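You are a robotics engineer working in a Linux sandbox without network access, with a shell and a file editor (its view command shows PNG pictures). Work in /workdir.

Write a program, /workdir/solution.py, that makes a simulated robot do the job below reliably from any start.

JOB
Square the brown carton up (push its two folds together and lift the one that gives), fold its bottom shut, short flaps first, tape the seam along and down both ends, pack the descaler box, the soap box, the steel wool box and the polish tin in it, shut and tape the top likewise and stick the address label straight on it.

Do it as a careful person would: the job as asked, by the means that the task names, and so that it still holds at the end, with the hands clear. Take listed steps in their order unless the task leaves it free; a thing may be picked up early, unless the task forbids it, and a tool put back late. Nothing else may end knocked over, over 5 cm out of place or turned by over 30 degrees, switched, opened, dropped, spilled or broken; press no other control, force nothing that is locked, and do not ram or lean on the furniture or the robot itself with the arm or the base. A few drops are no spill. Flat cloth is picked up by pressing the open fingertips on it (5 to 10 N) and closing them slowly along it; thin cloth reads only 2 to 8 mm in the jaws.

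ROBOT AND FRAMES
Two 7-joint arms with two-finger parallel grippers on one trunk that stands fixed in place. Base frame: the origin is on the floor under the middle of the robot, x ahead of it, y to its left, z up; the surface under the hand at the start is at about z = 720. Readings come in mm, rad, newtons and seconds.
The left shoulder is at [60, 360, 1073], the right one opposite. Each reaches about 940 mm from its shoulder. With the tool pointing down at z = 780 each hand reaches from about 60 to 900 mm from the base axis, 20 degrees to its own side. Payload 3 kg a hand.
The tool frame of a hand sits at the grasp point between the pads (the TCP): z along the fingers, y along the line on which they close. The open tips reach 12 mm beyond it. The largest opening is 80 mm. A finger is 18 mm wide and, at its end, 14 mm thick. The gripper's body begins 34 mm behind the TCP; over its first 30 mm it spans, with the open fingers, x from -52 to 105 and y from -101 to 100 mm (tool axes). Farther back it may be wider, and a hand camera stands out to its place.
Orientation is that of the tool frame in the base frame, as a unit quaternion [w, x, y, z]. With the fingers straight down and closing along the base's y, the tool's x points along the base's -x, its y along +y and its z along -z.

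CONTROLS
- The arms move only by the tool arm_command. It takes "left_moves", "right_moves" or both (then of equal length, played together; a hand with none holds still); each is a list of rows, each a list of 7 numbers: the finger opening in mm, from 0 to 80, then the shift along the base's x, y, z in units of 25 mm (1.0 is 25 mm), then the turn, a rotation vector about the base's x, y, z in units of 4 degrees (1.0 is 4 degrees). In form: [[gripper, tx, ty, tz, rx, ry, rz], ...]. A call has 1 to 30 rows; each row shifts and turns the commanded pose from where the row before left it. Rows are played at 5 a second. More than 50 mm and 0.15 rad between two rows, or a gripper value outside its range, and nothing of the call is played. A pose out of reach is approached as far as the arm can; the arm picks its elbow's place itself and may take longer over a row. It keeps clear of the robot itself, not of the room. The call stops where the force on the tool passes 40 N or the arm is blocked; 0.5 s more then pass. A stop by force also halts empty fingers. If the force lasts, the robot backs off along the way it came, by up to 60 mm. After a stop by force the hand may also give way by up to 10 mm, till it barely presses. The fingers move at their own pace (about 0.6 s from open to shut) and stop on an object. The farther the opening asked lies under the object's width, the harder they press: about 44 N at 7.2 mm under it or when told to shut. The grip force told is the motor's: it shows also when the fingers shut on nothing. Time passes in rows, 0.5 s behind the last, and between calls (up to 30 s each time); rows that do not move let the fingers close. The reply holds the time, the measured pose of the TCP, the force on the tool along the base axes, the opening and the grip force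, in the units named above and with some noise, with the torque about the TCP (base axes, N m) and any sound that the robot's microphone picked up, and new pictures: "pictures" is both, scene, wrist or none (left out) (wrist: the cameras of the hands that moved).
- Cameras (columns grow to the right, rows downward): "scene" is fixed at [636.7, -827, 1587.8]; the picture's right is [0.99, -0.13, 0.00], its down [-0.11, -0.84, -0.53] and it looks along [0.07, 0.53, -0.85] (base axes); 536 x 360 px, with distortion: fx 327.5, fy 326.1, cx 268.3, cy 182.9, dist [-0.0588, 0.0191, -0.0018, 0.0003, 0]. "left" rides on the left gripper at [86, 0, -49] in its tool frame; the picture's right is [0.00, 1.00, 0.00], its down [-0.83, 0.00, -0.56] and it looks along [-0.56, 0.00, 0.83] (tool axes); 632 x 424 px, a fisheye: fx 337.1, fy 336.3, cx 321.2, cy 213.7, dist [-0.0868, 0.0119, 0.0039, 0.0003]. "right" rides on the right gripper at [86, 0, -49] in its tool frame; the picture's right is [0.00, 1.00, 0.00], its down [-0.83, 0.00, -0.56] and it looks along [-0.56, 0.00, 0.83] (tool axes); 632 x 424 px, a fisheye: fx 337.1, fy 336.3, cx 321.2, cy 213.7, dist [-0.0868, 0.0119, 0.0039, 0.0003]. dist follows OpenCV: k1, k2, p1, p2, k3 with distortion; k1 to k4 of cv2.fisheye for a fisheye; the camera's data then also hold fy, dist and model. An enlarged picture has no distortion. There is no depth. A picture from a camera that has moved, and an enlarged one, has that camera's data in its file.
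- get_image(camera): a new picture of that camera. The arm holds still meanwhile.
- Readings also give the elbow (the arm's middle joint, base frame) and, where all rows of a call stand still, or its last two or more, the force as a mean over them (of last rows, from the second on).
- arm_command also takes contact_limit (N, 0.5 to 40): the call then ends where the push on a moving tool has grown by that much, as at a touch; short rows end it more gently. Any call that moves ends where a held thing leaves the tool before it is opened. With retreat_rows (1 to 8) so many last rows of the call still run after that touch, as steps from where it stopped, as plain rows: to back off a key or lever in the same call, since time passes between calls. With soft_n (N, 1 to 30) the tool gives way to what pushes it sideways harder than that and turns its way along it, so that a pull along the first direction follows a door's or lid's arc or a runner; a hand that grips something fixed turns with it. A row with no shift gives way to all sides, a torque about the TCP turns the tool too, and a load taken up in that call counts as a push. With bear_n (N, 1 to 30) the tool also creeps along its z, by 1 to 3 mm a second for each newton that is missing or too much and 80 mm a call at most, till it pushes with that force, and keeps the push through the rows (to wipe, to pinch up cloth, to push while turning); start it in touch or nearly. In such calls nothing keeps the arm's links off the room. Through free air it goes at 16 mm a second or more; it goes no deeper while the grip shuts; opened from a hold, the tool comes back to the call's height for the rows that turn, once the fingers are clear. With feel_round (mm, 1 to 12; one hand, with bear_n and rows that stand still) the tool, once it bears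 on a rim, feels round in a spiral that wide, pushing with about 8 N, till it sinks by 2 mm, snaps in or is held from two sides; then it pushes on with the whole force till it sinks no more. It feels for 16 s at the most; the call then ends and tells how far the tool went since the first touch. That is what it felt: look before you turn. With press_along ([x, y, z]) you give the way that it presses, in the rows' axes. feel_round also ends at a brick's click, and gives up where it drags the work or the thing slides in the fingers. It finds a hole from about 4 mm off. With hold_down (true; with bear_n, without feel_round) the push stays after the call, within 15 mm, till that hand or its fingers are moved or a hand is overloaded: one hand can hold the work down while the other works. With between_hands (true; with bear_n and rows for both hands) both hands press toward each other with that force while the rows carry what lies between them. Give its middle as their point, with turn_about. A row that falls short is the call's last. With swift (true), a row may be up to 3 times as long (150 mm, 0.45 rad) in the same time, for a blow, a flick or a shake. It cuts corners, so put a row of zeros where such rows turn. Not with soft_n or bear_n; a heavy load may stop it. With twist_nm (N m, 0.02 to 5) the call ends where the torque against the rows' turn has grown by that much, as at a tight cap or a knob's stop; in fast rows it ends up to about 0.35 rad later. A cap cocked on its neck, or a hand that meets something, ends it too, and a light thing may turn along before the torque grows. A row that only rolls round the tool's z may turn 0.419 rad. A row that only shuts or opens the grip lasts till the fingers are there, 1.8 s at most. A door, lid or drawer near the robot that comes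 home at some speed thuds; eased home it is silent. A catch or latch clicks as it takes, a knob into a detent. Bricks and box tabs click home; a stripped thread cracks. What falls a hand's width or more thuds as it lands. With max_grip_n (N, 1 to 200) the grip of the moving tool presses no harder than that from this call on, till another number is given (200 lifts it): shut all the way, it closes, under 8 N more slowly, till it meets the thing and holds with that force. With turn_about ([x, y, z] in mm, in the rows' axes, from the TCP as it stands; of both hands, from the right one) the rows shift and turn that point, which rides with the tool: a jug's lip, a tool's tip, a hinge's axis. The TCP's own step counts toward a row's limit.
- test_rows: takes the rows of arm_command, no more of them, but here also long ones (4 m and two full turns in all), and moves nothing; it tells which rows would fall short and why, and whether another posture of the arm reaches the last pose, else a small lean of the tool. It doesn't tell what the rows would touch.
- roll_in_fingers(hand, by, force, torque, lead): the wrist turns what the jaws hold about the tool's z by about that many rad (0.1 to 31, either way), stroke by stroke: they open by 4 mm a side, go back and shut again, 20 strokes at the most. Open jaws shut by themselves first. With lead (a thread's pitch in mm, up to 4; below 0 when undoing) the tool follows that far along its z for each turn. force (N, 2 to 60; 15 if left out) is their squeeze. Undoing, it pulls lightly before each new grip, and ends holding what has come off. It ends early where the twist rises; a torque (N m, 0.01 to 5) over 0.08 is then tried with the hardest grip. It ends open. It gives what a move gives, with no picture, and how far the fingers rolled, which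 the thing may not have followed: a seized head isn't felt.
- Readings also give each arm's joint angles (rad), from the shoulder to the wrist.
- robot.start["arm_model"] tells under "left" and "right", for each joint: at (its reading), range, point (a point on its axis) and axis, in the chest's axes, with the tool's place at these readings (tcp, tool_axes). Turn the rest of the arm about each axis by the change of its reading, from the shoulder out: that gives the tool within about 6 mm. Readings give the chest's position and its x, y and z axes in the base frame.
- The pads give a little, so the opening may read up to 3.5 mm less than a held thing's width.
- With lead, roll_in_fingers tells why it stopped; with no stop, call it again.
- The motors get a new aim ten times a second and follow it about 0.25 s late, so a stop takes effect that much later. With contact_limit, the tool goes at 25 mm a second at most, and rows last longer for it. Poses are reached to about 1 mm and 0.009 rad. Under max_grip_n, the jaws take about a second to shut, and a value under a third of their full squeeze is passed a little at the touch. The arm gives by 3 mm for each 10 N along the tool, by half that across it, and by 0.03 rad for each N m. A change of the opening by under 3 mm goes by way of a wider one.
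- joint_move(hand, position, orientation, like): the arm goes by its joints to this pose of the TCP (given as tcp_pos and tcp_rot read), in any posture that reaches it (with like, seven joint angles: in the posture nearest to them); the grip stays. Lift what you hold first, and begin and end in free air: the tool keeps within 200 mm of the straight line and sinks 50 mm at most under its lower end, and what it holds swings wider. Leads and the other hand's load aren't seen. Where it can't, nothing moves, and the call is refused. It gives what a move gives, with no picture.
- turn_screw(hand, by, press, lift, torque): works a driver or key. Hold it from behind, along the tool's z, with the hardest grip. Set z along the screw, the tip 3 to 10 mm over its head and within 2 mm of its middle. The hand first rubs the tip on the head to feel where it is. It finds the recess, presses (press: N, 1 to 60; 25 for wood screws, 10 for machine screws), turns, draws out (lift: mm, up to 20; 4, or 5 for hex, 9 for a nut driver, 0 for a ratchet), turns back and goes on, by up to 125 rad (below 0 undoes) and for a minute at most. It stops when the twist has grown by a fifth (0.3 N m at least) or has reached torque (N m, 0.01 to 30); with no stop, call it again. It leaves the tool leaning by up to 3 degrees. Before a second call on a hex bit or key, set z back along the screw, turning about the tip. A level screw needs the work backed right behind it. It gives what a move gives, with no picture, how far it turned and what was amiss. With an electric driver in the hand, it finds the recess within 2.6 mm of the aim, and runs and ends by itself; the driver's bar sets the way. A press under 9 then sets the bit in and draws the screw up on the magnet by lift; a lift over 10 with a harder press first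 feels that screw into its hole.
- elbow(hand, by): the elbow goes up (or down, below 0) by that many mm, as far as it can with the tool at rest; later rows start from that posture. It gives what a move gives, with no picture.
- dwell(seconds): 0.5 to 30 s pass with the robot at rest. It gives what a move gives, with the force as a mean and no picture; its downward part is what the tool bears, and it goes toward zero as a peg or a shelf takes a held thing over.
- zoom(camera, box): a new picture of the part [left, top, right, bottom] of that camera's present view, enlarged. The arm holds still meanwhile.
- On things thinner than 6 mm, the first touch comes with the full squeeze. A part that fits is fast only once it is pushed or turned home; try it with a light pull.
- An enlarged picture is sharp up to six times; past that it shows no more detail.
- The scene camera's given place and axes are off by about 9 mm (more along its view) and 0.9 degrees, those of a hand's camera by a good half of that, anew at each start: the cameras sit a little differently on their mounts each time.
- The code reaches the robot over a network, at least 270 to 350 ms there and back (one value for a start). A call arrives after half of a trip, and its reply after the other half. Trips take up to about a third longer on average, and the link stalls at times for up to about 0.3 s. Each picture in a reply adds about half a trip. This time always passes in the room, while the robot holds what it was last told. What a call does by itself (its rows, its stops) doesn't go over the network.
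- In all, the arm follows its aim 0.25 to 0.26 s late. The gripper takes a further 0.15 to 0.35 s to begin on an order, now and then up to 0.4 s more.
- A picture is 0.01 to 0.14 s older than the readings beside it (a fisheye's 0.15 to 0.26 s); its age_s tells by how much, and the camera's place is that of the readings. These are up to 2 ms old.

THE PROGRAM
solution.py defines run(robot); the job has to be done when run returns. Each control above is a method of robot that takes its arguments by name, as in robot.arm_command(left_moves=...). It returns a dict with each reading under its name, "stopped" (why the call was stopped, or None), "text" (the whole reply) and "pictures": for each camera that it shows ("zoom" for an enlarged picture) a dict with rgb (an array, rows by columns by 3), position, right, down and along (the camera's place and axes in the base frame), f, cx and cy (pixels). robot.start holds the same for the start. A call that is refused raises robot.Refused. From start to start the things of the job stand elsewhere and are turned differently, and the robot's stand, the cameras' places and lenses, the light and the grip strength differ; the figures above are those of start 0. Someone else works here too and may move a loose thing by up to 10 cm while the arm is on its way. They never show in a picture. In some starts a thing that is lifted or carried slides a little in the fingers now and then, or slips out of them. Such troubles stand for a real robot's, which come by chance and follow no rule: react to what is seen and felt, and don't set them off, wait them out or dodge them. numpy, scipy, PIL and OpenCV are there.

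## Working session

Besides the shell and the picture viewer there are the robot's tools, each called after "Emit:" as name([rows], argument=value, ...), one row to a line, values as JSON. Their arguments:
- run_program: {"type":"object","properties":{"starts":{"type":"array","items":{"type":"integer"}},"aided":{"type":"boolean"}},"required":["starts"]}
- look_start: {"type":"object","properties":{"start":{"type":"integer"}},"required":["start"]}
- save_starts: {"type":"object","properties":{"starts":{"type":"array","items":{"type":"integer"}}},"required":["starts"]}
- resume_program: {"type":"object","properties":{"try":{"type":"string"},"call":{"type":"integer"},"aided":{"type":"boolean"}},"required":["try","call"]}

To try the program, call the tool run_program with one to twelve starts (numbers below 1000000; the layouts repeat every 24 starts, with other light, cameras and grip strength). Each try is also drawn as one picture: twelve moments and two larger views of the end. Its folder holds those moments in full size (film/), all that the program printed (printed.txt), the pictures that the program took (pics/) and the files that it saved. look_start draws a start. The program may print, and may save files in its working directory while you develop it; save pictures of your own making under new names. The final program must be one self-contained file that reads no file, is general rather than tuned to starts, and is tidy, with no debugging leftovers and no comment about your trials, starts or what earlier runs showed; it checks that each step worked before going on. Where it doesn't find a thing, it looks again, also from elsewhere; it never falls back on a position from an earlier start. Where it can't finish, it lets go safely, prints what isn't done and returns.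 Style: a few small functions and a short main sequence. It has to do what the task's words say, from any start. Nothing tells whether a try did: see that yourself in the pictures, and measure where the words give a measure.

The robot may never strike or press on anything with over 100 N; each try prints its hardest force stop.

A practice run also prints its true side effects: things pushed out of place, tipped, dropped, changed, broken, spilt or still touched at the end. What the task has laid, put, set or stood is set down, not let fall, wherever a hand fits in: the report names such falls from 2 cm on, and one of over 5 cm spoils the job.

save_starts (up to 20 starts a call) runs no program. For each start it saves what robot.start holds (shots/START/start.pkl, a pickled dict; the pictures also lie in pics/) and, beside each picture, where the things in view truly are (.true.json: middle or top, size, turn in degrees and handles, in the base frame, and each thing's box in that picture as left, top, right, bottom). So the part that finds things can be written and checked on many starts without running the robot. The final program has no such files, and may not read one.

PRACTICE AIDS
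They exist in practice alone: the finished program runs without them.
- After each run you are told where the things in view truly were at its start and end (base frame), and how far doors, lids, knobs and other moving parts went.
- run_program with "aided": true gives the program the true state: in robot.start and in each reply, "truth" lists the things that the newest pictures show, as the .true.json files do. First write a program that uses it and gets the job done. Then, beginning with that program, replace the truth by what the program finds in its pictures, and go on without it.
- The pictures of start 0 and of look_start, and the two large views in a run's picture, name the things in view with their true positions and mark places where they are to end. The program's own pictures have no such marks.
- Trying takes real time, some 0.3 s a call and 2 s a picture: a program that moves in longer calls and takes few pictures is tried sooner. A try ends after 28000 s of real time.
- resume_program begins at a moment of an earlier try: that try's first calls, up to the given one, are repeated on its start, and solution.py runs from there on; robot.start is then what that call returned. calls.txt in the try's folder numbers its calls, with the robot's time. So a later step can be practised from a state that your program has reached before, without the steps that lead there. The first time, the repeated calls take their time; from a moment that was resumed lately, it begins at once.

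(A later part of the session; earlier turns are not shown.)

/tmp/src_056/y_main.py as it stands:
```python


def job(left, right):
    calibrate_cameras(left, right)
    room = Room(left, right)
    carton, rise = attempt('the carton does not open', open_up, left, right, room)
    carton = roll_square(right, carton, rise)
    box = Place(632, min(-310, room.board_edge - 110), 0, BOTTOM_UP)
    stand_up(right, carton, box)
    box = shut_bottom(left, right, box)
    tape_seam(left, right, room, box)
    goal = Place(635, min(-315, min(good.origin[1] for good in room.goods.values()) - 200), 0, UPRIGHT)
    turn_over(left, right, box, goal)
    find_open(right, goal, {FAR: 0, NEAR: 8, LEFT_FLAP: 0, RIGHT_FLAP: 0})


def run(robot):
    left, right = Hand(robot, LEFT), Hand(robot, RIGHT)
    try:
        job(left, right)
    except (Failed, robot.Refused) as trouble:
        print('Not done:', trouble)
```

```bash
cd /workdir && cat src/a_base.py src/d_arms.py src/f_flaps.py
```

```text
"""Squares a flat carton up, shuts and tapes its bottom, packs it, shuts and tapes its top and labels it.

Lengths are in mm, angles in degrees, forces in N. A carton's own frame has x along its seam.
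"""
import contextlib
import itertools
import re

import cv2
import numpy as np
from scipy.ndimage import gaussian_filter
from scipy.optimize import least_squares
from scipy.spatial.transform import Rotation

LEFT, RIGHT = 'left', 'right'
X, Y, Z = np.eye(3)
TABLE = 720.0


class Failed(Exception):
    """A step that could not be done."""


def vec(*values):
    return np.array(values, float)


def unit(v):
    return v / np.linalg.norm(v, axis=-1, keepdims=True)


def sin(angle):
    return np.sin(np.radians(angle))


def cos(angle):
    return np.cos(np.radians(angle))


def rot(axis, angle):
    return Rotation.from_rotvec(unit(axis) * np.radians(angle)).as_matrix()


def tool(fingers, camera):
    """The tool's axes, given where its fingers point and on which side its camera is."""
    z = unit(fingers)
    x = unit(camera - (camera @ z) * z)
    return np.column_stack([x, np.cross(z, x), z])


def wrap(angle, period=360):
    return (angle + period / 2) % period - period / 2


DOWN, CAMERA_LEFT, CAMERA_RIGHT = tool(-Z, -X), tool(-Z, Y), tool(-Z, -Y)


class Place:
    """A level frame; calling it turns its own coordinates into the base's."""

    def __init__(self, x, y, yaw, z=TABLE, score=0.0):
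        self.origin, self.yaw, self.axes, self.score = vec(x, y, z), yaw, rot(Z, yaw), score

    def __call__(self, x, y, z):
        return self.origin + self.axes @ vec(x, y, z)

    def local(self, point):
        return (point - self.origin) @ self.axes

    def near(self, other, shift, turn):
        return np.linalg.norm((self.origin - other.origin)[:2]) < shift and abs(wrap(self.yaw - other.yaw)) < turn



# ---------------------------------------------------------------- the arms

class Stopped(Failed):
    """A move that ended before its time."""


class Short(Stopped):
    """A move that ended at a pose out of reach."""


class Hand:
    """One arm with its readings, the pose that it was last told, and its camera."""

    def __init__(self, robot, name):
        self.robot, self.name, self.side = robot, name, 1 if name == LEFT else -1
        self.readings, self.heard, self.mount = dict(robot.start), '', np.zeros(6)
        self.aim, self.gap, self.load, self.view = self.pose(), 80, False, None

    def read(self, what):
        return np.array(self.readings[f'{self.name}_{what}'], float)

    def pose(self):
        return self.read('tcp_pos'), Rotation.from_quat(np.roll(self.read('tcp_rot'), -1)).as_matrix()

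    def call(self, control, **arguments):
        self.readings.update(getattr(self.robot, control)(**arguments))

    def follow(self, path, **options):
        return play({self: path}, **options)

    def move(self, position=None, axes=None, gap=None, **options):
        """Goes straight to a pose; a wide turn about the upright goes by way of the wrist's middle."""
        wide = axes is not None and axes[:2, 0] @ self.aim[1][:2, 0] < -0.3 and max(axes[2, 2], self.aim[1][2, 2]) < -0.5
        halfway = [((self.aim[0] + position) / 2, DOWN, gap)] if wide else []
        return self.follow(halfway + [(position, axes, gap)], **options)

    def shift(self, offset, **options):
        return self.move(self.aim[0] + offset, **options)

    def rise(self, height, **options):
        self.shift(Z * max(height - self.aim[0][2], 0), **options)

    def touch(self, offset, force=4, step=4):
        """Moves on till something is felt, and tells whether anything was."""
        return self.shift(offset, step=step, contact_limit=force)

    def bear(self, force, along=-Z, offset=0, **options):
        """Presses with a force, on the spot or while moving, and keeps it up afterwards."""
        self.shift(offset, bear_n=force, press_along=list(along), hold_down=True, **options)

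    def grip(self, least, most, force=200):
        """Shuts the fingers and tells whether they hold something of the expected thickness."""
        self.move(gap=0, tail=5, max_grip_n=force)
        self.load = bool(least < self.read('opening') < most)
        return self.load

    def release(self, gap):
        self.load = False
        self.move(gap=min(gap, 80), tail=3, brushing=True)

    def withdraw(self):
        """Sets down what the hand still holds and backs away."""
        if self.load:
            self.touch(Z * (TABLE + 25 - self.aim[0][2]))
        self.release(self.read('opening') + 12)
        with contextlib.suppress(Short):
            self.shift(-45 * self.aim[1][:, 2], step=15, brushing=True)
        with contextlib.suppress(Short):
            self.rise(1020 if self.aim[1][2, 2] < -0.5 else 890, brushing=True)

    def back_off(self):
        self.withdraw()
        self.go_home(vec(560, self.aim[0][1], 1080))

    def jump(self, position, axes, like):
        """Goes to a pose by the joints, in the posture nearest to a given one."""
        self.call('joint_move', hand=self.name, position=list(position), like=like,
                  orientation=list(np.roll(Rotation.from_matrix(axes).as_quat(), 1)))
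        self.aim = self.pose()
        if self.readings['stopped']:
            raise Stopped(self.readings['stopped'])

    def wait(self, seconds):
        self.call('dwell', seconds=seconds)

    def go_home(self, position):
        self.jump(position, DOWN, [0.44, 0.44, 0.07, 1.6, 0, 1.1, 0.5] if self.side > 0 else [-0.6, 0.2, 0, 1.7, 0, 1.1, -0.5])

    def travel(self, position, axes, gap=None):
        """Moves through free air; an arm that has wound itself up on the way is unwound first."""
        try:
            self.move(position, axes, gap, tail=1)
        except Short:
            if self.reaches(position, axes) and not self.load:
                self.go_home(vec(560, self.aim[0][1], 1080))
                self.move(position, axes, gap, tail=1)

    def look(self, position=None, axes=None):
        if position is not None:
            with contextlib.suppress(Short):
                self.travel(position, axes, None if self.load else 80)
        self.call('get_image', camera=self.name)
        self.view = View(self.readings['pictures'][self.name], self.mount)
        return self.view

    def reaches(self, position, axes):
        return np.linalg.norm(position - 207 * axes[:, 2] - vec(60, 360 * self.side, 1073)) < 785


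def row(before, after):
    """The command that leads from one (position, axes) to the next (position, axes, gap)."""
    turn = np.degrees(Rotation.from_matrix(after[1] @ before[1].T).as_rotvec())
    return [float(after[2]), *((after[0] - before[0]) / 25).tolist(), *(turn / 4).tolist()]


def in_steps(paths, step):
    """Cuts the hands' paths of (position, axes, gap) into equally many short steps; None keeps a value."""
    steps = {hand: [(*hand.aim, hand.gap)] for hand in paths}
    for goals in zip(*paths.values()):
        goals = {hand: [old if new is None else new for old, new in zip(steps[hand][-1], goal)]
                 for hand, goal in zip(paths, goals)}
        turns = {hand: Rotation.from_matrix(goals[hand][1] @ steps[hand][-1][1].T).as_rotvec() for hand in paths}
        count = int(max(max(np.linalg.norm(goals[hand][0] - steps[hand][-1][0]) / step, np.linalg.norm(turns[hand]) / 0.14)
                        for hand in paths) - 1e-6) + 1
        for hand, (position, _, gap) in goals.items():
            start, axes, _ = steps[hand][-1]
            steps[hand] += [(start + (position - start) * t, Rotation.from_rotvec(turns[hand] * t).as_matrix() @ axes, gap)
                            for t in np.arange(1, count + 1) / count]
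    return {hand: poses[1:] for hand, poses in steps.items()}


def play(paths, step=45, tail=0, brushing=False, **options):
    """Moves the hands along their paths together and tells whether a touch that was asked for ended it.

    Brushing fingers may lose what they touch and go on; any other stop raises Stopped."""
    steps = {hand: poses + poses[-1:] * tail for hand, poses in in_steps(paths, step).items()}
    first = next(iter(paths))
    while steps[first]:
        moves = {f'{hand.name}_moves': [row(a, b) for a, b in zip([hand.aim] + poses, poses[:30])] for hand, poses in steps.items()}
        reply = first.robot.arm_command(**moves, **options)
        stopped, short = reply['stopped'] or '', ''.join(re.findall(r'\w+ hand out of reach.*', reply['text']))
        done, lost = int(re.search(r'row (\d+)|$', stopped + short).group(1) or 30), 'left the tool' in stopped
        for hand, poses in steps.items():
            hand.readings.update(reply)
            hand.heard += ''.join(re.findall(r'heard:.*', reply['text']))
            *hand.aim, hand.gap = poses[:done][-1]
            at_rest = tail and len(poses) <= 30 and np.linalg.norm(hand.read('contact_force')) < 2
            if stopped or at_rest or 'bear_n' in options or f'{hand.name} hand' in short:
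                hand.aim = hand.pose()
            hand.load &= not (lost and f'{hand.name} hand' in stopped)
        if lost and brushing:
            return play({hand: poses[done:] or poses[-1:] for hand, poses in steps.items()}, step, 0, brushing, **options)
        if stopped and (lost or 'contact_limit' not in options):
            raise Stopped(stopped)
        if short and not stopped and any(np.linalg.norm(poses[-1][0] - hand.aim[0]) > 15 for hand, poses in steps.items()):
            raise Short(short)
        if stopped or short:
            return bool(stopped)
        steps = {hand: poses[30:] for hand, poses in steps.items()}
    return False


def attempt(what, step, left, right, *arguments, tries=3):
    """Repeats a step till it reports success; after a move that was stopped the right hand backs away first."""
    for _ in range(tries):
        try:
            if step(left, right, *arguments):
                return
        except Stopped:
            right.back_off()
    raise Failed(what)


# ---------------------------------------------------------------- the flaps

def flap_angle(view, box, flap, expected):
    """The angle of a short flap. A standing flap shows faintly, so that and the expected angle are favoured."""
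    tried, pose = np.arange(-15, 115, 1.5), np.array([[*box.origin[:2], box.yaw, box.origin[2]]])
    scores = np.array([match([view], skewed(flap_lines(flap, a), box), pose, count=80)[0] for a in tried])
    return tried[np.argmax(scores + 0.08 * (tried < 17) + 0.06 * (np.abs(tried - expected) < 17))]


def find_open(right, guess, angles, side=1):
    """The standing carton and the angles of its flaps, given roughly how they stand; the camera is on one side of it."""
    for dx, dy in ((0, 0), (-40, -40), (30, 30)):
        view = right.look(*overhead(*guess(dx, dy, 255), guess.yaw - 90 * side, 8 if right.load else 20))
        for more in (0, 1):
            box = fit([view], skewed(open_carton(angles), guess), guess, 25 + 100 * more, 8 + 25 * more)
            found = {**angles, **{flap: flap_angle(view, box, flap, angles[flap]) for flap in (FAR, NEAR)}}
            box = fit([view], skewed(open_carton(found), box), box, 5, 2)
            if box.score > 0.3:
                return box, found
    raise Failed('the carton was not found')


def draw_in(right, room, box, angles):
    """Draws the open carton by its right flap to where both hands can work on it."""
    goal = room.workplace(box.origin[2])
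    for _ in range(3):
        if box.near(goal, 20, 6) and box.origin[1] > min(-335, goal.origin[1] - 8):
            return box, angles
        right.move(box(0, -86.5, 125), box.axes @ DOWN, 36)
        if not right.touch(-50 * Z) and right.grip(1.5, 5):
            right.move(goal(0, -86.5, 75), DOWN, step=8, tail=2)
        right.release(36)
        right.shift(80 * Z)
        box, angles = find_open(right, goal, angles)
    raise Failed('the carton does not come to its place')


def arc(radius, angle):
    return vec(radius * sin(angle), radius * cos(angle))


def fold_short(right, box, flap, start):
    """Draws a short flap in by its edge with the shut fingers; it springs back half of the way."""
    def tip(inward, height):
        return box(flap[0] * (121.5 - inward), -26.5, height + 12), box.axes @ CAMERA_LEFT, 0

    def edge(angle):
        inward, height = arc(85, angle) if angle <= 90 else arc(71, angle) + vec(14, 0)
        return tip(inward, height + np.interp(angle - start, (10, 35, 80), (-2.5, 0, 1.75)))
    right.move(*tip(*arc(85, start) + vec(0, 14)))
    right.touch(-18 * Z)
    right.follow([edge(a) for a in np.linspace(start, 108, 21)], tail=2, brushing=True)
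    right.follow([edge(a) for a in np.linspace(100, 45, 7)] + [(edge(45)[0] + 25 * Z, None, 0)], brushing=True)


def crease_short(right, box, flap):
    """Squeezes a short flap against the inside of its wall, after which it stays level."""
    def inner(inward, height, gap=80):
        return box(flap[0] * (121.5 - inward + gap / 2), -26.5, height + 12), box.axes @ CAMERA_LEFT, gap

    def face(angle):
        return inner(*(arc(76, angle) - vec(14, 0) if angle <= 90 else arc(62, angle)) + vec(0, 1.75))
    right.move(*inner(45, 85), tail=2)
    right.follow([face(a) for a in np.linspace(50, 133, 12)], tail=1, brushing=True)
    right.follow([inner(45, -40.5, gap) for gap in (72, 64, 56, 50)], tail=2, brushing=True)
    right.follow([inner(gap - 1.75, -40.5, gap) for gap in (46, 40, 34, 28, 22)], tail=1, brushing=True)
    right.wait(5)
    right.follow([inner(gap - 1.75, -40.5, gap) for gap in (27, 34, 40, 47)] + [inner(45, -40.5, gap) for gap in (58, 69, 80)],
                 tail=1, brushing=True)
    right.follow([face(a) for a in np.linspace(133, 80, 6)] + [inner(60, 100)], brushing=True)


def level_short(right, box, angles, flap, least):
    """Works on a short flap till it stays folded in by the least angle."""
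    for _ in range(5):
        if angles[flap] >= least:
            return box, angles
        if angles[flap] < 35:
            fold_short(right, box, flap, angles[flap])
        else:
            crease_short(right, box, flap)
        box, angles = find_open(right, box, {**angles, flap: 57 if angles[flap] < 35 else 94})
    raise Failed('a short flap does not stay down')


def on_long(box, hand, x, angle, off=0):
    """The pose in which a hand's shut fingers lie on the outside of the long flap on its side."""
    radius, tilt = (78, 50) if hand.side > 0 else (72, 45)
    inward = -hand.side * Y
    fingers, camera = inward * sin(tilt) - Z * cos(tilt), hand.side * (inward * cos(tilt) + Z * sin(tilt))
    up, out = inward * sin(angle) + Z * cos(angle), Z * sin(angle) - inward * cos(angle)
    corner = 9 if angle + tilt < 90 else -9
    point = vec(x, 0, 3.5) - 86.5 * inward + (radius - 9 + corner) * up + (1.75 + off) * out
    return box(*(point - 12 * fingers - corner * hand.side * camera)), box.axes @ tool(fingers, camera), 0


def left_beside(left, box, x):
    position, axes, _ = on_long(box, left, x, 0, 60)
    left.move(gap=0)
    left.jump(position + vec(0, 100, 120), axes, [0.48, 0.75, 0.32, 1.46, 1.08, 0.57, 1.4])


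def right_beside(right, box, x):
    position, axes, _ = on_long(box, right, x, 0, 60)
    right.move(box(x, -170, 200), box.axes @ DOWN, 0)
    right.follow([(position + 70 * Z, axes, 0), (position, axes, 0)])


def fold_long(box, places):
    """Folds long flaps down; places tells for each hand where along the seam it does so."""
    play({hand: [on_long(box, hand, x, 0, off) for off in (60, 25)] for hand, x in places.items()})
    play({hand: [on_long(box, hand, x, a) for a in range(-10, 91, 5)] for hand, x in places.items()}, tail=2, brushing=True)


def press_at(left, box, x, y, force=16):
    """Moves the left hand's fingers to a spot on the shut flaps and presses there."""
    left.shift(22 * Z, tail=1, brushing=True)
    left.move(box(x, y, 42), step=25, brushing=True)
    left.touch(-25 * Z)
    left.bear(force, tail=6)


def lift_off(left):
    left.follow([(left.aim[0] + offset, None, 0) for offset in (vec(0, 0, 30), vec(0, 200, 150))], brushing=True)


def take_over(left, right, box, y):
    """Leaves both long flaps to the left hand, which presses on the seam."""
    right.bear(14, tail=6)
    press_at(left, box, -30, y)
    right.follow([(right.aim[0] + offset, None, 0) for offset in (vec(0, -10, 30), vec(0, -130, 110))])


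def fold_shorts(left, right, room, leasts):
    """Folds the short flaps in; leasts lists them with the angle at which each has to stay."""
    box, angles = draw_in(right, room, *find_open(right, room.carton, UNFOLDED))
    for flap, least in leasts:
        box, angles = level_short(right, box, angles, flap, least)
    room.carton = draw_in(right, room, box, angles)[0]
    return True


def fold_together(left, right, box):
    right_beside(right, box, 15)
    left_beside(left, box, -15)
    fold_long(box, {left: -15, right: 15})
    take_over(left, right, box, 9)


def fold_in_turn(left, right, box):
    """The goods keep the far flap from being creased, so the right hand holds it till a long flap lies on it."""
    left_beside(left, box, -45)
    axes = box.axes @ rot(X, 20) @ CAMERA_LEFT
    path = [box(135.5 - 58 * sin(a), -13, 58 * cos(a) + 4.75) - 12 * axes[:, 2] for a in range(45, 96, 7)]
    right.follow([(position, axes, 0) for position in [path[0] + 60 * Z] + path], tail=2, brushing=True)
    fold_long(box, {left: -45})
    left.bear(12, tail=6)
    right.follow([(right.aim[0] + offset, None, 0) for offset in (vec(0, -12, 40), vec(30, -42, 140))])
    right_beside(right, box, 40)
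    fold_long(box, {right: 40})
    take_over(left, right, box, -1)


def fold_longs(left, right, room, fold):
    """Folds the long flaps down in a given way, and tells whether the left hand then holds them level."""
    box = room.carton
    with contextlib.suppress(Stopped):
        fold(left, right, box)
        if box.local(left.pose()[0])[2] < 27:
            return True
    right.withdraw()
    lift_off(left)
    room.carton = find_open(right, box, {FAR: 90, NEAR: 90, LEFT_FLAP: 50, RIGHT_FLAP: 50})[0]
    return False


def shut_bottom(left, right, room):
    attempt('the short flaps do not stay down', fold_shorts, left, right, room, ((FAR, 88), (NEAR, 88), (FAR, 88)))
    attempt('the long flaps do not lie down', fold_longs, left, right, room, fold_together)


def shut_top(left, right, room):
    attempt('the short flaps do not stay down', fold_shorts, left, right, room, ((NEAR, 88), (FAR, 35)))
    attempt('the long flaps do not lie down', fold_longs, left, right, room, fold_in_turn)
```

```bash
cd /workdir && cat src/g_tape.py src/y_main.py
```

```text
# ---------------------------------------------------------------- the tape

HANDLE, GUN_GRIP, ROLLER = vec(-65, -17, 28), vec(-28.5, -17, 28), vec(141.5, -50.5, 29)
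TAPE_DOWN = 47


class Gun:
    """The tape gun in a hand, at work on a carton."""

    def __init__(self, hand, box):
        self.hand, self.box, self.to_roller = hand, box, ROLLER - GUN_GRIP

    def pose(self, x, z, slope):
        """The hand's pose with the roller at a point in the plane of the seam and the handle at a slope."""
        axes = self.box.axes @ rot(Y, slope) @ rot(X, 90)
        return self.box(x, 0, z) - axes @ self.to_roller, axes @ DOWN, 0

    def follow(self, path, **options):
        self.hand.follow([self.pose(*at) for at in path], **options)

    def roller(self):
        position, axes = self.hand.pose()
        return self.box.local(position + axes @ DOWN.T @ self.to_roller)


def drag_gun(right, room, offset=0):
    """Slides the gun over the table to its place or near it, and leaves the fingers loosely round its handle."""
    place = find_gun(right, room.gun, 20, 10)
    right.move(place(*HANDLE) + 50 * Z, place.axes @ DOWN, 56, tail=1)
    if right.touch(-50 * Z, 6) or not right.grip(19, 25):
        raise Stopped('the tape gun was not caught')
    right.move(room.gun(*HANDLE) + offset, room.gun.axes @ DOWN, step=12, tail=1)
    right.release(32)


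def take_gun(right, room):
    """Takes the gun with a finger against its roll, which keeps the handle from prying the jaws open."""
    drag_gun(right, room, vec(-20, 10, 0))
    right.shift(room.gun.axes @ (GUN_GRIP - HANDLE + 6 * X), step=6, tail=1)
    right.grip(19, 25)
    right.shift(15 * Z, step=5)
    right.follow([(right.aim[0] + vec(-5, 5, 30), None, 0), (vec(640, room.carton.origin[1] - 300, 940), None, 0)], step=18)
    return Gun(right, room.carton)


def return_gun(right, room):
    right.move(room.gun(*GUN_GRIP) + vec(-6, 3, 150), room.gun.axes @ DOWN, step=25)
    right.shift(-100 * Z, step=25, tail=1)
    right.touch(-60 * Z)
    right.release(56)
    right.follow([(right.aim[0] + offset, None, None) for offset in (-15 * X, vec(-15, 0, 200))])


def tape_far_end(gun):
    """Sets the tape on the far wall and rolls it up. A weak grip gives like a spring, so the wrist winds it up."""
    hand, (along, across, _) = gun.hand, gun.box.axes.T
    position, axes, _ = gun.pose(170, 50, 50)
    hand.move(position + vec(-60, -180, 0), axes, step=25)
    gun.follow([(170, 50, 50), (165, 0, 65), (147, -TAPE_DOWN, 89)], tail=2)
    winding = np.interp(hand.read('finger_force'), (22, 32), (11, 0))
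    hand.touch(-25 * along, 3)
    rise, axes = -2 - gun.roller()[2], hand.aim[1]
    hand.move(axes=rot(across, winding) @ axes)
    hand.bear(6, -along, tail=3)
    hand.bear(6, -along, Z * rise, step=6)
    hand.move(axes=axes)


def climb_edge(gun):
    """Rolls over the far edge on to the seam, and higher if a flap stands in the roller's way."""
    hand, radius = gun.hand, gun.roller()[0] - 121.25
    gun.follow([(121 + radius * cos(a), 3 + 17 * sin(a), 89 - a / 18) for a in range(15, 91, 15)] + [(108, 18, 82)], tail=3)
    for _ in range(5):
        if hand.read('contact_force') @ gun.box.axes[:, 0] < 2.5 and hand.read('opening') < 22.9:
            return hand.bear(8, tail=5)
        hand.shift(6 * Z, tail=3)
    raise Stopped('the roller hangs on the edge')


def tape_near_end(gun):
    """Rolls the tape over the near edge and down the wall, and cuts it."""
    hand, along = gun.hand, gun.box.axes[:, 0]
    gun.to_roller[0] += gun.roller()[2] - 16.5
    x, _, z = gun.roller()
    gun.follow([(x, z, slope) for slope in range(76, 39, -6)], tail=1)
    hand.bear(6, tail=6)
    z = gun.roller()[2]
    gun.follow([(-121 - 13 * sin(a), z - 14 + 13 * cos(a), 40 - a / 3) for a in range(0, 91, 15)] + [(-134, z - 22, 6)], tail=2)
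    hand.bear(5.5, along, tail=6)
    hand.bear(5.5, along, Z * (-TAPE_DOWN - gun.roller()[2]), step=6)
    if hand.read('contact_force')[2] > -1:
        raise Stopped('the roller hangs on the edge')
    x = gun.roller()[0]
    gun.follow([(x, -TAPE_DOWN, slope) for slope in range(12, 53, 4)], tail=2)
    gun.follow([(x - 30, 8 - TAPE_DOWN, 55), (-170, 60, 50)])


def run_gun(left, gun):
    """Tells whether tape was heard to come off the roll all the way, and to be cut only at the end."""
    hand = gun.hand
    hand.heard = ''
    tape_far_end(gun)
    climb_edge(gun)
    if hand.heard.split('snap')[-1].count('rip') < 2:
        return False
    press_at(left, gun.box, -30, 76)
    hand.heard = ''
    hand.bear(8, offset=gun.box.axes[:, 0] * (-109 - gun.roller()[0]), step=8)
    if hand.heard.count('rip') < 3 or 'snap' in hand.heard:
        return False
    tape_near_end(gun)
    return 'snap' in hand.heard


def find_shut(right, guess):
    poses = [overhead(*guess(dx, dy, 240), guess.yaw - 90, 20) for dx, dy in ((0, 0), (-40, -40), (30, 30))]
    return seek(right, 'the shut carton', skewed(SHUT_CARTON, guess), guess, 20, 8, 0.3, poses)


def shows_tape(view, box):
    """The tape's colour is deeper than the card's; it must show on both sides of the seam from end to end."""
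    def depth(y):
        colours = view.colours(patch(box, (-105, 105), (y - 2, y + 2), 7))
        return np.median(1 - colours.min(-1) / (colours.max(-1) + 1), 0)
    return np.mean(np.minimum(depth(-12), depth(12)) > np.median(depth(-55)) + 0.12) > 0.9


def lay_tape(left, right, room):
    """Lays one strip with the gun, which goes back to its place whatever comes of it."""
    gun, laid = take_gun(right, room), False
    with contextlib.suppress(Stopped):
        laid = run_gun(left, gun)
    position, axes, _ = gun.pose(-100, 80, 50)
    try:
        for goal in ((right.aim[0] + Z * max(65 - gun.roller()[2], 0), None), (position - 150 * Y, axes)):
            with contextlib.suppress(Short):
                right.move(*goal, step=25, tail=1)
        right.aim = right.pose()
        if not right.load:
            raise Stopped('the tape gun has slipped out of the fingers')
        return_gun(right, room)
    except Stopped:
        right.back_off()
    room.carton = find_shut(right, room.carton)
    return laid and shows_tape(right.view, room.carton)


def gun_is_back(left, right, room):
    if find_gun(right, room.gun, 20, 10).near(room.gun, 30, 20):
        return True
    drag_gun(right, room)
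    right.shift(200 * Z)
    return False


def tape_seam(left, right, room):
    """Tapes the seam that the left hand holds, and sees that the flaps then stay shut by themselves."""
    room.carton = find_shut(right, room.carton)
    attempt('the tape does not take', lay_tape, left, right, room, tries=4)
    lift_off(left)
    attempt('the tape gun is not back in its place', gun_is_back, left, right, room)
    room.carton = find_shut(right, room.carton)


# ---------------------------------------------------------------- turning the carton over

def pinch_leg(left, right, room):
    """Pinches the right top flap from the near end, while the left hand keeps the carton from sliding."""
    box = room.carton
    axes, grasp = box.axes @ tool(X, Z), box(-107, -86.5, 744 - BOTTOM_UP)
    way = [vec(560, -680, 950), vec(460, -600, 850), grasp + vec(-60, -20, 26), grasp - 40 * box.axes[:, 0]]
    right.move(vec(620, -680, 1000), DOWN, 32)
    press_at(left, box, -30, 0, 20)
    right.jump(way[0], axes, [-1.8, 1.0, 0.9, 2.7, 2.3, 1.16, -0.63])
    right.follow([(position, axes, 32) for position in way[1:]], tail=2)
    right.move(grasp, step=6, tail=1)
    right.grip(1.5, 5)
    lift_off(left)
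    if not right.load:
        right.release(32)
        right.follow([(position, axes, 32) for position in way[::-1]], brushing=True)
        right.go_home(vec(600, -680, 1050))
        room.carton = find_shut(right, box)
    return right.load


def turn_over(left, right, room):
    """Rolls the carton over onto its taped bottom."""
    attempt('a top flap was not caught', pinch_leg, left, right, room)
    left.go_home(vec(480, 260, 1080))
    box, (start, axes) = room.carton, right.aim
    room.carton = room.workplace(UPRIGHT)
    start, end = start + 30 * Z, room.carton(-134, 92, 907 - UPRIGHT)
    right.follow([(start + (end - start) * t + Z * 40 * sin(180 * t), rot(Z, -box.yaw * t) @ rot(box.axes[:, 0], 180 * t) @ axes, 0)
                  for t in np.linspace(0, 1, 29)], tail=2)
    right.touch(-40 * Z)
    right.release(16)
    right.shift(-34 * X, step=8)
    start = right.aim[0]
    right.follow([(start + vec(0, -175, 15) * t, rot(X, 180 - 180 * t) @ tool(X, Z), 16) for t in np.linspace(0, 1, 7)]
                 + [(vec(465, -620, 900), None, 16), (vec(560, -680, 950), None, 16)])
    right.go_home(vec(600, -680, 1050))
    room.carton = find_open(right, room.carton, UNFOLDED)[0]


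# ---------------------------------------------------------------- the job

STEPS = (('square the carton up', square_up), ('fold the bottom shut', shut_bottom), ('tape the bottom', tape_seam),
         ('turn the carton over', turn_over), ('pack the goods', pack_goods), ('fold the top shut', shut_top),
         ('tape the top', tape_seam), ('stick the label on', stick_label))


def run(robot):
    left, right = Hand(robot, LEFT), Hand(robot, RIGHT)
    to_do = list(STEPS)
    try:
        calibrate_cameras(left, right)
        room = Room(left, right)
        while to_do:
            to_do[0][1](left, right, room)
            del to_do[0]
    except (Failed, robot.Refused) as trouble:
        print(f'Stopped: {trouble}. Not done:', ', '.join(what for what, _ in to_do))
        for hand in (right, left):
            with contextlib.suppress(Failed, robot.Refused):
                hand.withdraw()
```

```bash
cd /workdir && cat src/b_vision.py src/c_things.py
```

```text
# ---------------------------------------------------------------- pictures

class View:
    """A picture of a hand's camera; mount is how far that camera sits off its given place."""

    def __init__(self, picture, mount):
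        self.picture, self.rgb = picture, picture['rgb']
        given = np.column_stack([picture['right'], picture['down'], picture['along']])
        self.origin = picture['position'] + given @ mount[:3]
        self.axes = given @ Rotation.from_rotvec(np.radians(mount[3:])).as_matrix()
        self.centre, self.focal = vec(picture['cx'], picture['cy']), vec(picture['f'], picture['fy'])
        self.edges = {}

    def _stretch(self, angle):
        k, a2 = self.picture['dist'], angle * angle
        return 1 + a2 * (k[0] + a2 * (k[1] + a2 * (k[2] + a2 * k[3])))

    def project(self, points):
        p = (points - self.origin) @ self.axes
        radius = np.hypot(p[..., 0], p[..., 1]) + 1e-9
        angle = np.arctan2(radius, p[..., 2])
        return self.centre + self.focal * p[..., :2] * (angle * self._stretch(angle) / radius)[..., None]

    def rays(self, pixels):
        p = (pixels - self.centre) / self.focal
        angle = radius = np.hypot(p[..., 0], p[..., 1]) + 1e-9
        for _ in range(10):
            angle = radius / self._stretch(angle)
        return np.concatenate([p * (np.sin(angle) / radius)[..., None], np.cos(angle)[..., None]], -1) @ self.axes.T

    def sees(self, pixels):
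        """Which pixels lie in the lens's circle and clear of the open fingers."""
        u, v = np.moveaxis(pixels - self.centre, -1, 0)
        inside = (pixels > 3).all(-1) & (pixels < vec(*self.rgb.shape[1::-1]) - 4).all(-1) & (u * u + v * v < 315 ** 2)
        return inside & ((v < 85) | (np.abs(u) < 110))

    def colours(self, points):
        """The colours at points in space; NaN where the picture does not show them."""
        pixels = self.project(points)
        found = sample(self.rgb.astype(np.float32), pixels)
        found[~self.sees(pixels)] = np.nan
        return found


def sample(image, pixels):
    """Bilinear lookup."""
    u = np.clip(pixels[..., 0], 0, image.shape[1] - 1.001)
    v = np.clip(pixels[..., 1], 0, image.shape[0] - 1.001)
    i, j = v.astype(int), u.astype(int)
    a, b = (v - i)[..., None], (u - j)[..., None]
    return (image[i, j] * (1 - b) + image[i, j + 1] * b) * (1 - a) + (image[i + 1, j] * (1 - b) + image[i + 1, j + 1] * b) * a


def pad_corners(pictures):
    """The pixels of the open pads' inner upper corners; the pads are what is dark in every picture."""
    light = np.sort([picture['rgb'][250:].max(-1) for picture in pictures], 0)[-2:].mean(0)
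    middle, corners = light.shape[1] // 2, []
    for side in (-1, 1):
        half = light[:, middle::side][:, :200]
        smooth = cv2.blur(half, (25, 25))
        _, parts = cv2.connectedComponents((half < 0.6 * smooth.min() + 0.4 * np.median(half)).astype(np.uint8))
        rows, columns = np.nonzero(parts == parts.flat[smooth.argmin()])
        corners.append((middle + side * np.sort(columns)[:60].mean(), 250 + np.sort(rows)[:60].mean()))
    return np.array(corners)


def shared_spots(pictures):
    """For each two pictures, their numbers and the pixels at which both show the same spots."""
    sift, matcher, spots = cv2.SIFT_create(contrastThreshold=0.02), cv2.BFMatcher(), []
    for picture in pictures:
        keys, marks = sift.detectAndCompute(cv2.cvtColor(picture['rgb'], cv2.COLOR_RGB2GRAY), None)
        pixels = np.array([key.pt for key in keys]) - 0.25
        seen = View(picture, np.zeros(6)).sees(pixels)
        spots.append((pixels[seen], marks[seen]))
    for i, j in itertools.combinations(range(len(pictures)), 2):
        good = [a for a, b in matcher.knnMatch(spots[i][1], spots[j][1], k=2) if a.distance < 0.75 * b.distance]
        yield i, j, spots[i][0][[m.queryIdx for m in good]], spots[j][0][[m.trainIdx for m in good]]


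def calibrate(pictures):
    """Finds the camera's mount: the one with which the pads show where they are and the rays to each spot meet."""
    pairs, corners, given = list(shared_spots(pictures)), pad_corners(pictures), View(pictures[0], np.zeros(6))
    pads = given.origin + vec((-42.9, 36.3, 110), (42.9, 36.3, 110)) @ given.axes.T

    def misses(mount, slack):
        views = [View(picture, mount) for picture in pictures]
        parts = [mount / vec(2, 2, 3, 0.2, 0.2, 0.2), 3 * (views[0].project(pads) - corners).ravel()]
        for i, j, first, second in pairs:
            base, a, b = unit(views[j].origin - views[i].origin), views[i].rays(first), views[j].rays(second)
            across_a, across_b = np.cross(base, a), np.cross(base, b)
            miss = np.sum(across_a * b, -1) / np.sqrt(np.sum(across_a ** 2 + across_b ** 2, -1)) * given.focal[0]
            parts.append(slack * np.arctan(miss / slack))
        return np.concatenate(parts)

    mount = np.zeros(6)
    for slack in (4, 1):
        mount = least_squares(misses, mount, args=(slack,), x_scale=vec(10, 10, 10, 1, 1, 1)).x
    return mount


def edge_maps(view, spread):
    """For each of eight directions, how clearly an edge runs that way within spread pixels (0 to 1)."""
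    if spread not in view.edges:
        if spread:
            disc = cv2.getStructuringElement(cv2.MORPH_ELLIPSE, (2 * spread + 1,) * 2)
            maps = [cv2.dilate(m, disc) for m in edge_maps(view, 0)]
        else:
            light = cv2.GaussianBlur(np.log(view.rgb.astype(np.float32) + 20), (0, 0), 0.7)
            du, dv = cv2.Sobel(light, -1, 1, 0, scale=1 / 8), cv2.Sobel(light, -1, 0, 1, scale=1 / 8)
            across = [np.linalg.norm(dv * cos(a) - du * sin(a), axis=-1) for a in np.arange(8) * 22.5]
            clear = [np.maximum(across[k] - across[k - 4], 0) for k in range(8)]
            seen = view.sees(np.dstack(np.meshgrid(np.arange(light.shape[1]), np.arange(light.shape[0]))))
            maps = [np.where(seen, c / (c + 0.06), 0.1).astype(np.float32) for c in clear]
        view.edges[spread] = np.stack(maps)
    return view.edges[spread]


def outline(*corners):
    """The lines round a polygon."""
    return list(zip(corners, corners[1:] + corners[:1]))


def rectangle(length, width, z, x=0, y=0):
    return outline(*[(x + a * length / 2, y + b * width / 2, z) for a, b in ((1, 1), (-1, 1), (-1, -1), (1, -1))])


def circle(radius, z, x=0, y=0):
    return outline(*[(x + radius * cos(a), y + radius * sin(a), z) for a in range(0, 360, 15)])


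def match(views, lines, poses, spread=0, count=300):
    """How well the lines of a model lie on edges in the views, for each of the poses (x, y, yaw, z)."""
    lines = np.array(lines, float)
    lengths = np.linalg.norm(lines[:, 1] - lines[:, 0], axis=1)
    along = np.interp((np.arange(count) + 0.5) / count * lengths.sum(), np.r_[0, lengths.cumsum()], np.arange(len(lines) + 1))
    start, end = np.moveaxis(lines[along.astype(int)], 1, 0)
    points = start + (end - start) * (along % 1)[:, None]
    total = np.zeros(len(poses))
    for yaw in np.unique(poses[:, 2]):
        chosen = poses[:, 2] == yaw
        placed = points @ rot(Z, yaw).T + poses[chosen][:, None, [0, 1, 3]]
        middle = placed.mean(0)
        for view in views:
            way = view.project(middle + unit(end - start) @ rot(Z, yaw).T) - view.project(middle)
            kind = np.round(np.arctan2(way[:, 1], way[:, 0]) * 8 / np.pi).astype(int) % 8
            maps = edge_maps(view, spread)
            pixels = np.clip(view.project(placed), 0, vec(*maps.shape[:0:-1]) - 1)
            pixels[..., 1] += kind * maps.shape[1]
            total[chosen] += sample(maps.reshape(-1, maps.shape[2], 1), pixels).mean((1, 2))
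    return total / len(views)


def grid(middle, reach, turn, step, turn_step):
    shifts = np.arange(-(reach // step), reach // step + 1) * step
    turns = np.arange(-(turn // turn_step), turn // turn_step + 1) * turn_step
    return middle + np.array(list(itertools.product(shifts, shifts, turns, [0])))


def fit(views, lines, guess, reach, turn):
    """The place of a model within reach and turn of a guess; its score tells how well it lies on edges."""
    turn_step = np.degrees(6 / np.linalg.norm(np.array(lines, float)[..., :2], axis=-1).max())
    poses = grid(vec(*guess.origin[:2], guess.yaw, guess.origin[2]), reach, turn, 5, turn_step)
    scores, found = match(views, lines, poses, 3, 90), []
    for _ in range(5):
        pose = poses[scores.argmax()]
        scores[(np.abs(poses - pose) < vec(8, 8, 1.5 * turn_step, 1)).all(1)] = 0
        for step, spread in ((2, 1), (1, 0), (0.4, 0)):
            nearby = grid(pose, 2 * step, 2 * step * turn_step / 5, step, step * turn_step / 5)
            fine = match(views, lines, nearby, spread)
            pose = nearby[fine.argmax()]
        found.append(Place(*pose, score=fine.max()))
    return max(found, key=lambda place: place.score)


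def hsv(colours):
    """Hues (degrees), saturations and values."""
    shown = np.nan_to_num(colours).astype(np.float32).reshape(-1, 1, 3) / 255
    return np.moveaxis(cv2.cvtColor(shown, cv2.COLOR_RGB2HSV).reshape(colours.shape), -1, 0)


def tinted(colours, hue, saturation, value=0.12):
    """Which colours have a hue in a range, and at least some saturation and value."""
    h, s, v = hsv(colours)
    return ((h - hue[0]) % 360 <= hue[1] - hue[0]) & (s >= saturation) & (v > value)


def patch(place, xs, ys, z, step=2):
    """Points over a level rectangle of a frame."""
    x, y = np.meshgrid(np.arange(xs[0], xs[1] + 1, step), np.arange(ys[0], ys[1] + 1, step))
    return np.dstack([x, y, np.full(x.shape, z)]) @ place.axes.T + place.origin


# ---------------------------------------------------------------- the things and how they look

def mirrored(lines, axis):
    flip = np.where(np.arange(3) == axis, -1, 1)
    return list(lines) + [(vec(*a) * flip, vec(*b) * flip) for a, b in lines]


def flat_carton(rise=2.0):
    """The flat carton, about the middle of its lower long wall, with its short walls at an angle."""
    def short(x, s):
        return x, 114 - s * cos(rise), 5.5 + s * sin(rise)

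    def long(x, s):
        return x, short(x, 168)[1] - s, short(x, 168)[2] + 2
    return mirrored([(short(0, 0), short(47, 0)), (short(47, 4), short(131.5, 4)), (short(131.5, 4), short(131.5, 164)),
                     (short(47, 164), short(131.5, 164)), (long(51, 1), long(137, 1)), (long(137, 1), long(137, 235)),
                     (long(0, 235), long(137, 235))], 0)


TAPE_GUN = (rectangle(127, 20, 44, -89, -17) + circle(53.5, 55, 34, 8) + circle(37, 55, 34, 8) + circle(12, 55, 140, -50.5))
LABEL, LABEL_HEIGHT = rectangle(114, 76, 0), 795.0
BOARD, BOARD_TOP = rectangle(220, 170, 6), 726.0
BASKET, BASKET_TOP = rectangle(498, 288, 85), 805.0

# The goods' sizes, ranges of hue and least saturations.
TIN, STEEL_WOOL, SOAP, DESCALER = 'polish tin', 'steel wool box', 'soap box', 'descaler box'
GOODS = {TIN: ((54, 54, 31), (340, 374), 0.3), STEEL_WOOL: ((90, 50, 42), (37, 66), 0.6),
         SOAP: ((85, 54, 32), (80, 165), 0.2), DESCALER: ((95, 45, 50), (196, 245), 0.35)}


def good_lines(size):
    length, width, height = size
    if length == width:
        return circle(length / 2, height) + circle(length / 2, 0)[::2]
    return rectangle(length, width, height) * 2 + rectangle(length, width, 0)


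def spot_good(view, name, floor, xs, ys):
    """Where the colour of a good shows most over a part of a floor; None if it does not show."""
    size, hue, saturation = GOODS[name]
    area = patch(floor, xs, ys, size[2] * 0.8, 4)
    colours = view.colours(area)
    brown = hsv(colours)[0][tinted(colours, (15, 45), 0.25)]
    if name == STEEL_WOOL and brown.size:
        hue = np.median(brown) + 5, hue[1]
    share = gaussian_filter(tinted(colours, hue, saturation).astype(float), 5, mode='constant')
    return area.reshape(-1, 3)[share.argmax()] if share.max() > 0.06 else None


FAR, NEAR, LEFT_FLAP, RIGHT_FLAP = (1, 0), (-1, 0), (0, 1), (0, -1)
UNFOLDED = dict.fromkeys((FAR, NEAR, LEFT_FLAP, RIGHT_FLAP), 0)
BOTTOM_UP, UPRIGHT = TABLE + 183, TABLE + 98


def flap_lines(flap, angle):
    """A flap of the standing carton that is folded in by an angle. The short flaps' hinges are at z = 0."""
    out, along = vec(*flap, 0), vec(*flap[::-1], 0) * (80 if flap[0] else 117)
    hinge = out * 121.5 if flap[0] else out * 86.5 + Z * 3.5
    up, face = Z * cos(angle) - out * sin(angle), (out * cos(angle) + Z * sin(angle)) * 1.75
    edges = [hinge + up * 85 + face] + [hinge + up * 85 - face] * int(angle < 45) + [hinge + face] * int(angle >= 45)
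    return [(p - along, p + along) for p in edges] + [(hinge + side, hinge + side + up * 85) for side in (along, -along)]


def skewed(lines, box):
    """The creases keep the carton two degrees out of square."""
    skew = sin(2) if box.origin[2] == BOTTOM_UP else -sin(2)
    return np.array(lines, float) @ (np.eye(3) + skew * np.outer(Y, X))


def open_carton(angles):
    corners = mirrored(mirrored([((120, 85, 0), (120, 85, -90))], 0), 1)
    return corners + [line for flap, angle in angles.items() for line in flap_lines(flap, angle)]


def lying_carton(lean):
    """The squared carton on its long wall, about that wall's middle."""
    y, z = 172 * sin(lean), 172 * cos(lean) + 4
    return mirrored(mirrored([((51, 118, 0), (137, 118, 0))], 1) + [((137, -118, 2), (137, 118, 2))], 0) + mirrored(
        [((137, y - 118, z), (137, y + 118, z))] + [((0, y + side, z), (137, y + side, z)) for side in (-120, 120)], 0)


SHUT_CARTON = mirrored([((-117, 88, 4), (117, 88, 4))], 1) + mirrored([((123, -84, 1), (123, 84, 1))], 0)
```

```bash
cd /workdir && cat src/e_square.py
```

```text
# ---------------------------------------------------------------- looking round

def overhead(x, y, z=1100, heading=0, tilt=15):
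    """A pose from which the camera looks down past the fingers."""
    return vec(x, y, z), rot(Z, heading) @ rot(Y, tilt) @ DOWN


def seek(hand, what, lines, guess, reach, turn, least, poses):
    """Looks for a thing from one pose after another, and farther afield each time, till it shows clearly."""
    for pose in poses:
        view = hand.look(*pose)
        for more in (0, 1):
            found = fit([view], lines, guess, reach + 100 * more, turn + 30 * more)
            if found.score >= least:
                return found
    raise Failed(f'{what} was not found')


def calibrate_cameras(left, right):
    """Takes pictures of the table from several sides to learn how the hands' cameras sit."""
    stops = [(overhead(640, 60), overhead(640, -350)), (overhead(600, 200, 1030, 0, 0), overhead(620, -600)),
             (overhead(700, 130, 1050, -90, 0), overhead(700, -420, 1050, 90, 0)),
             (overhead(660, 60, 1000, 0, 0), overhead(640, -420, 1000, 0, 0)),
             (overhead(680, 100, 1050, 90, 0), overhead(700, -330, 1050, -90, 0))]
    play({hand: [(np.maximum(hand.aim[0], (-np.inf, -np.inf, 1020)), None, 80)] for hand in (left, right)})
    pictures = []
    for at_left, at_right in stops:
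        play({left: [(*at_left, 80)], right: [(*at_right, 80)]}, tail=5, pictures='wrist')
        pictures.append(left.readings['pictures'])
    for hand in (left, right):
        hand.mount = calibrate([taken[hand.name] for taken in pictures])


def find_gun(right, guess, reach, turn):
    poses = [overhead(620 + dx, guess.origin[1] + 60 + dy, 1080) for dx, dy in ((0, 0), (-50, -60), (40, 130))]
    with contextlib.suppress(Failed):
        return seek(right, 'the tape gun', TAPE_GUN, guess, reach, turn, 0.5, poses[:2])
    return seek(right, 'the tape gun', TAPE_GUN, guess, 140, 150, 0.5, poses[::-1])


def find_label(hand, guess, reach, turn):
    poses = [overhead(guess.origin[0] - 200 + dx, guess.origin[1] + 60 * hand.side + dy, 1020, -15 * hand.side, 0)
             for dx, dy in ((0, 0), (-40, -50), (-40, 50))]
    return seek(hand, 'the address label', LABEL, guess, reach, turn, 0.5, poses)


class Room:
    """Where the carton and the things round it were last seen."""

    def __init__(self, left, right):
        self.gun = find_gun(right, Place(725, -690, 8), 110, 30)
        self.carton, self.rise = find_flat(right, Place(710, -290, 0), 120, 32)
        poses = [overhead(640, 60), overhead(600, 160)]
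        self.basket = seek(left, 'the basket', BASKET, Place(800, 280, 0), 110, 6, 0.4, poses)
        self.basket_edge = min(self.basket(x, -144, 0)[1] for x in (-249, 249))
        self.board, self.goods = None, {}
        self.find_goods(left, GOODS)
        middle = np.mean([good.origin for good in self.goods.values()], 0)
        self.board = seek(left, 'the board', BOARD, Place(*middle[:2], 0), 40, 90, 0.4, poses)
        self.board_edge = min(self.board(x, y, 0)[1] for x in (-110, 110) for y in (-85, 85))
        self.label = find_label(left, Place(880, 20, 0, LABEL_HEIGHT), 120, 35)
        park(left)

    def floor(self, point):
        """The height of the board or the table under a point."""
        return BOARD_TOP if not self.board or (np.abs(self.board.local(point)[:2]) < (110, 85)).all() else TABLE

    def workplace(self, height):
        """Where both hands can work on the standing carton; for packing, it leaves the hand room beside the goods."""
        boxes = [good.origin[1] - 205 for name, good in self.goods.items() if name != TIN and height == UPRIGHT]
        return Place(635, min(-310, self.board_edge - 110, *boxes), 0, height)

    def find_good(self, view, name):
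        """Looks for a good by its colour, then fits its shape."""
        spot = spot_good(view, name, Place(0, 0, 0, BOARD_TOP), (520, 850), (self.carton.origin[1] + 95, self.basket_edge - 5))
        if spot is None:
            return None
        good = fit([view], good_lines(GOODS[name][0]), Place(*spot[:2], 0, self.floor(spot)), 45, 90 * (name != TIN))
        return Place(*good.origin[:2], good.yaw * (name != TIN), good.origin[2]) if good.score > 0.4 else None

    def find_goods(self, hand, names):
        missing = set(names)
        for x, y in ((600, 0), (560, -80), (640, -40), (580, -160)):
            view = hand.look(*overhead(x, y, 1040))
            found = {name: self.find_good(view, name) for name in missing}
            self.goods.update({name: good for name, good in found.items() if good})
            missing = {name for name in missing if not found[name]}
            if not missing:
                return
        raise Failed(f'the {min(missing)} was not found')


def park(left):
    left.travel(vec(480, 260, 1080), DOWN)


# ---------------------------------------------------------------- squaring the carton up

def find_flat(right, guess, reach, turn, rises=(2,)):
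    """The carton that is not yet square, and the angle at which its short walls rise."""
    for dx, dy in ((0, 0), (40, -70), (-40, 70)):
        view = right.look(*overhead(620 + dx, guess.origin[1] - 85 + dy))
        for more in (0, 1):
            found = {rise: fit([view], flat_carton(rise), guess, reach + 100 * more, turn + 30 * more) for rise in rises}
            rise = max(found, key=lambda angle: found[angle].score)
            if found[rise].score > 0.38:
                return found[rise], rise
    raise Failed('the flat carton was not found')


def draw_near(right, room):
    """Slides the flat carton to the table's edge, between the board and the tape gun.

    Drawn off its middle, it turns on the way."""
    least, most = room.gun(34, 8, 0)[1] + 369, room.board_edge - 145
    spare = min(10, (most - least) / 2)
    goal = Place(609, np.clip(-250, least + spare, most - spare), 0)
    for _ in range(10):
        carton = room.carton
        way = goal(0, -170, 0) - carton(0, -170, 0)
        if (np.abs(way[:2]) < (6, 8)).all() and abs(carton.yaw) < 4.5:
            return
        ways = {y: goal(0, y, 0) - carton(0, y, 0) for y in range(-240, 71, 5)}
        y = min(ways, key=lambda y: abs(carton.yaw - (y + 85) * ways[y][0] / 815)) if abs(carton.yaw) > 3 else -85
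        right.move(carton(0, y, 70 + 170 * sin(room.rise)), carton.axes @ CAMERA_LEFT, 70)
        right.move(carton(0, y, 32), step=15)
        right.move(bear_n=8, tail=6)
        right.move(right.aim[0] + 1.06 * ways[y] + 2.5 * unit(ways[y]), CAMERA_LEFT, step=12, bear_n=8)
        right.shift(70 * Z)
        guess = Place(*(0.2 * carton.origin + 0.8 * goal.origin)[:2], carton.yaw / 3)
        room.carton, room.rise = find_flat(right, guess, 25 + 0.6 * np.linalg.norm(way), 8 + abs(carton.yaw), {2, room.rise})
    raise Failed('the flat carton does not slide to the edge')


def push_folds(left, right, carton):
    """Sets the shut fingers against the two folds and pushes them together; the left hand leans to reach its fold."""
    for lean, x in ((0, 0), (12, 0), (12, -25), (18, -35)):
        axes, inward = carton.axes @ rot(Y, -lean) @ CAMERA_LEFT, carton.axes[:, 1]
        if left.reaches(carton(x, 105, 17), axes):
            break
    for height, options in ((125, {}), (12, {'tail': 2}), (0, {'step': 3, 'tail': 1, 'contact_limit': 6})):
        play({left: [(carton(x, 135, 2 + 12 * cos(lean) + 14 * sin(lean) + height), axes, 0)],
              right: [(carton(x, -314, 16.5 + height), carton.axes @ CAMERA_LEFT, 0)]}, **options)
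    if lean and left.touch(-5 * Z, 3, 2):
        left.shift(Z)
    left.shift(-16 * inward)
    right.touch(30 * inward, 10)
    for _ in range(5):
        force = max(np.linalg.norm(hand.read('contact_force')) for hand in (left, right))
        if force > 33.5:
            break
        more = inward * min((35.5 - force) / 2.8, 7)
        play({left: [(left.aim[0] - more, None, 0)], right: [(right.aim[0] + more, None, 0)]}, step=2, tail=3)


def lift_fold(right, inward):
    """Lifts the pushed right fold as it gives, and holds it up till the creases have taken some set."""
    def fold(angle, slack):
        return start + inward * (170 * (1 - cos(angle)) - slack) + Z * 170 * (sin(angle) - 0.035), None, 0
    start = right.aim[0]
    right.follow([fold(a, 0) for a in np.arange(2.5, 8, 0.5)], tail=2)
    right.follow([fold(a, np.interp(a, (8, 12, 40), (0, 14, 20))) for a in np.r_[9:14, 14:49:2]], tail=3)
    right.wait(8)
    right.follow([fold(a, np.interp(a, (20, 48), (36, 20))) for a in range(46, 15, -3)])


def open_flat(left, right, carton):
    inward = carton.axes[:, 1]
    with contextlib.suppress(Stopped):
        push_folds(left, right, carton)
        lift_fold(right, inward)
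    for hand in (right, left):
        out = inward * hand.side
        with contextlib.suppress(Short):
            hand.follow([(hand.aim[0] + 12 * out, None, 0), (vec(*(hand.aim[0] + 30 * out)[:2], 950), None, 0)], brushing=True)
    park(left)


def roll_square(right, carton, rise):
    """Pinches a short flap and turns its wall well past upright, so that the carton stays square."""
    def pinch(angle, shift=(0, 0), depth=17, gap=0):
        outward = rot(X, -angle) @ -Y
        return carton(*(vec(depth - 137 + shift[0], shift[1] - 121, 2.5) + 50 * outward)), carton.axes @ tool(X, outward), gap

    position, axes, _ = pinch(rise, depth=-18)
    axes = rot(Y, 6) @ axes
    right.move(vec(560, position[1] - 60, 1000), DOWN, 16)
    right.jump(position + 150 * Z, axes, [-1.85, 0.7, 1.05, 2.91, 2.36, 1.22, 0.77])
    right.move(position, axes, tail=2)
    right.move(*pinch(rise, gap=16), step=12)
    if not right.grip(1.5, 5):
        raise Stopped('the flap was not caught')
    right.follow([pinch(a, (0, np.interp(a, (20, 90), (0, -50)))) for a in np.linspace(rise, 133, 26)])
    right.wait(16)
    right.follow([pinch(a, (0, -50)) for a in np.linspace(133, 89, 10)])
    right.move(*pinch(89, (45, -80)), step=15)
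    right.release(25)
    right.follow([(right.aim[0] + offset, None, 25) for offset in (vec(-45, 0, 0), vec(-60, 0, 60))])
    return Place(*carton(45, -80, 0)[:2], carton.yaw)


def make_square(left, right, room):
    """Opens the carton if it is still flat, and rolls it square if it has opened."""
    if room.rise is None:
        room.carton, room.rise = find_flat(right, room.carton, 60, 8, (2, 12, 22, 37, 52, 67, 82))
    if room.rise < 30:
        draw_near(right, room)
    carton, rise, room.rise = room.carton, room.rise, None
    if rise < 10:
        open_flat(left, right, carton)
        carton, rise = find_flat(right, Place(*carton(0, -25, 0)[:2], carton.yaw), 30, 6, range(2, 33, 5))
    room.carton = roll_square(right, carton, rise) if rise > 10 else carton
    return rise > 10


def find_lying(left, guess):
    poses = [overhead(x, guess.origin[1] + dy, 1100, -90, -10) for x, dy in ((600, 330), (540, 280), (640, 400))]
    carton = seek(left, 'the squared carton', lying_carton(0), guess, 15, 6, 0.3, poses)
    park(left)
    return carton


def stand_up(left, right, room):
    """Takes the lying carton by its upper long flap and stands it on its top flaps."""
    carton, goal = find_lying(left, room.carton), room.workplace(BOTTOM_UP)
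    fingers = rot(Z, 30) @ carton.axes[:, 0]
    grasp, axes = carton(-123, 0, 175), tool(fingers, np.cross(Z, fingers))
    right.jump(grasp - 60 * fingers, axes, [-0.6, 0.3, 0.1, 2.7, 2.1, 1.5, -1.5])
    right.move(gap=40, tail=1)
    right.move(grasp, axes, step=15)
    if not right.grip(1.5, 5):
        raise Stopped('the flap was not caught')
    start, end = grasp + vec(10, 0, 50), goal(8, 85, 1003 - BOTTOM_UP)
    right.follow([(start + (end - start) * t + Z * 60 * sin(180 * t), rot(Z, 90 * t) @ rot(Y, 90 * t) @ rot(Z, -carton.yaw * t) @ axes, 0)
                  for t in np.linspace(0, 1, 22)], tail=2)
    right.touch(-40 * Z)
    right.release(30)
    right.shift(120 * Z)
    room.carton = goal
    return True


def square_up(left, right, room):
    attempt('the carton does not open', make_square, left, right, room, tries=4)
    attempt('the carton was not stood up', stand_up, left, right, room)
```

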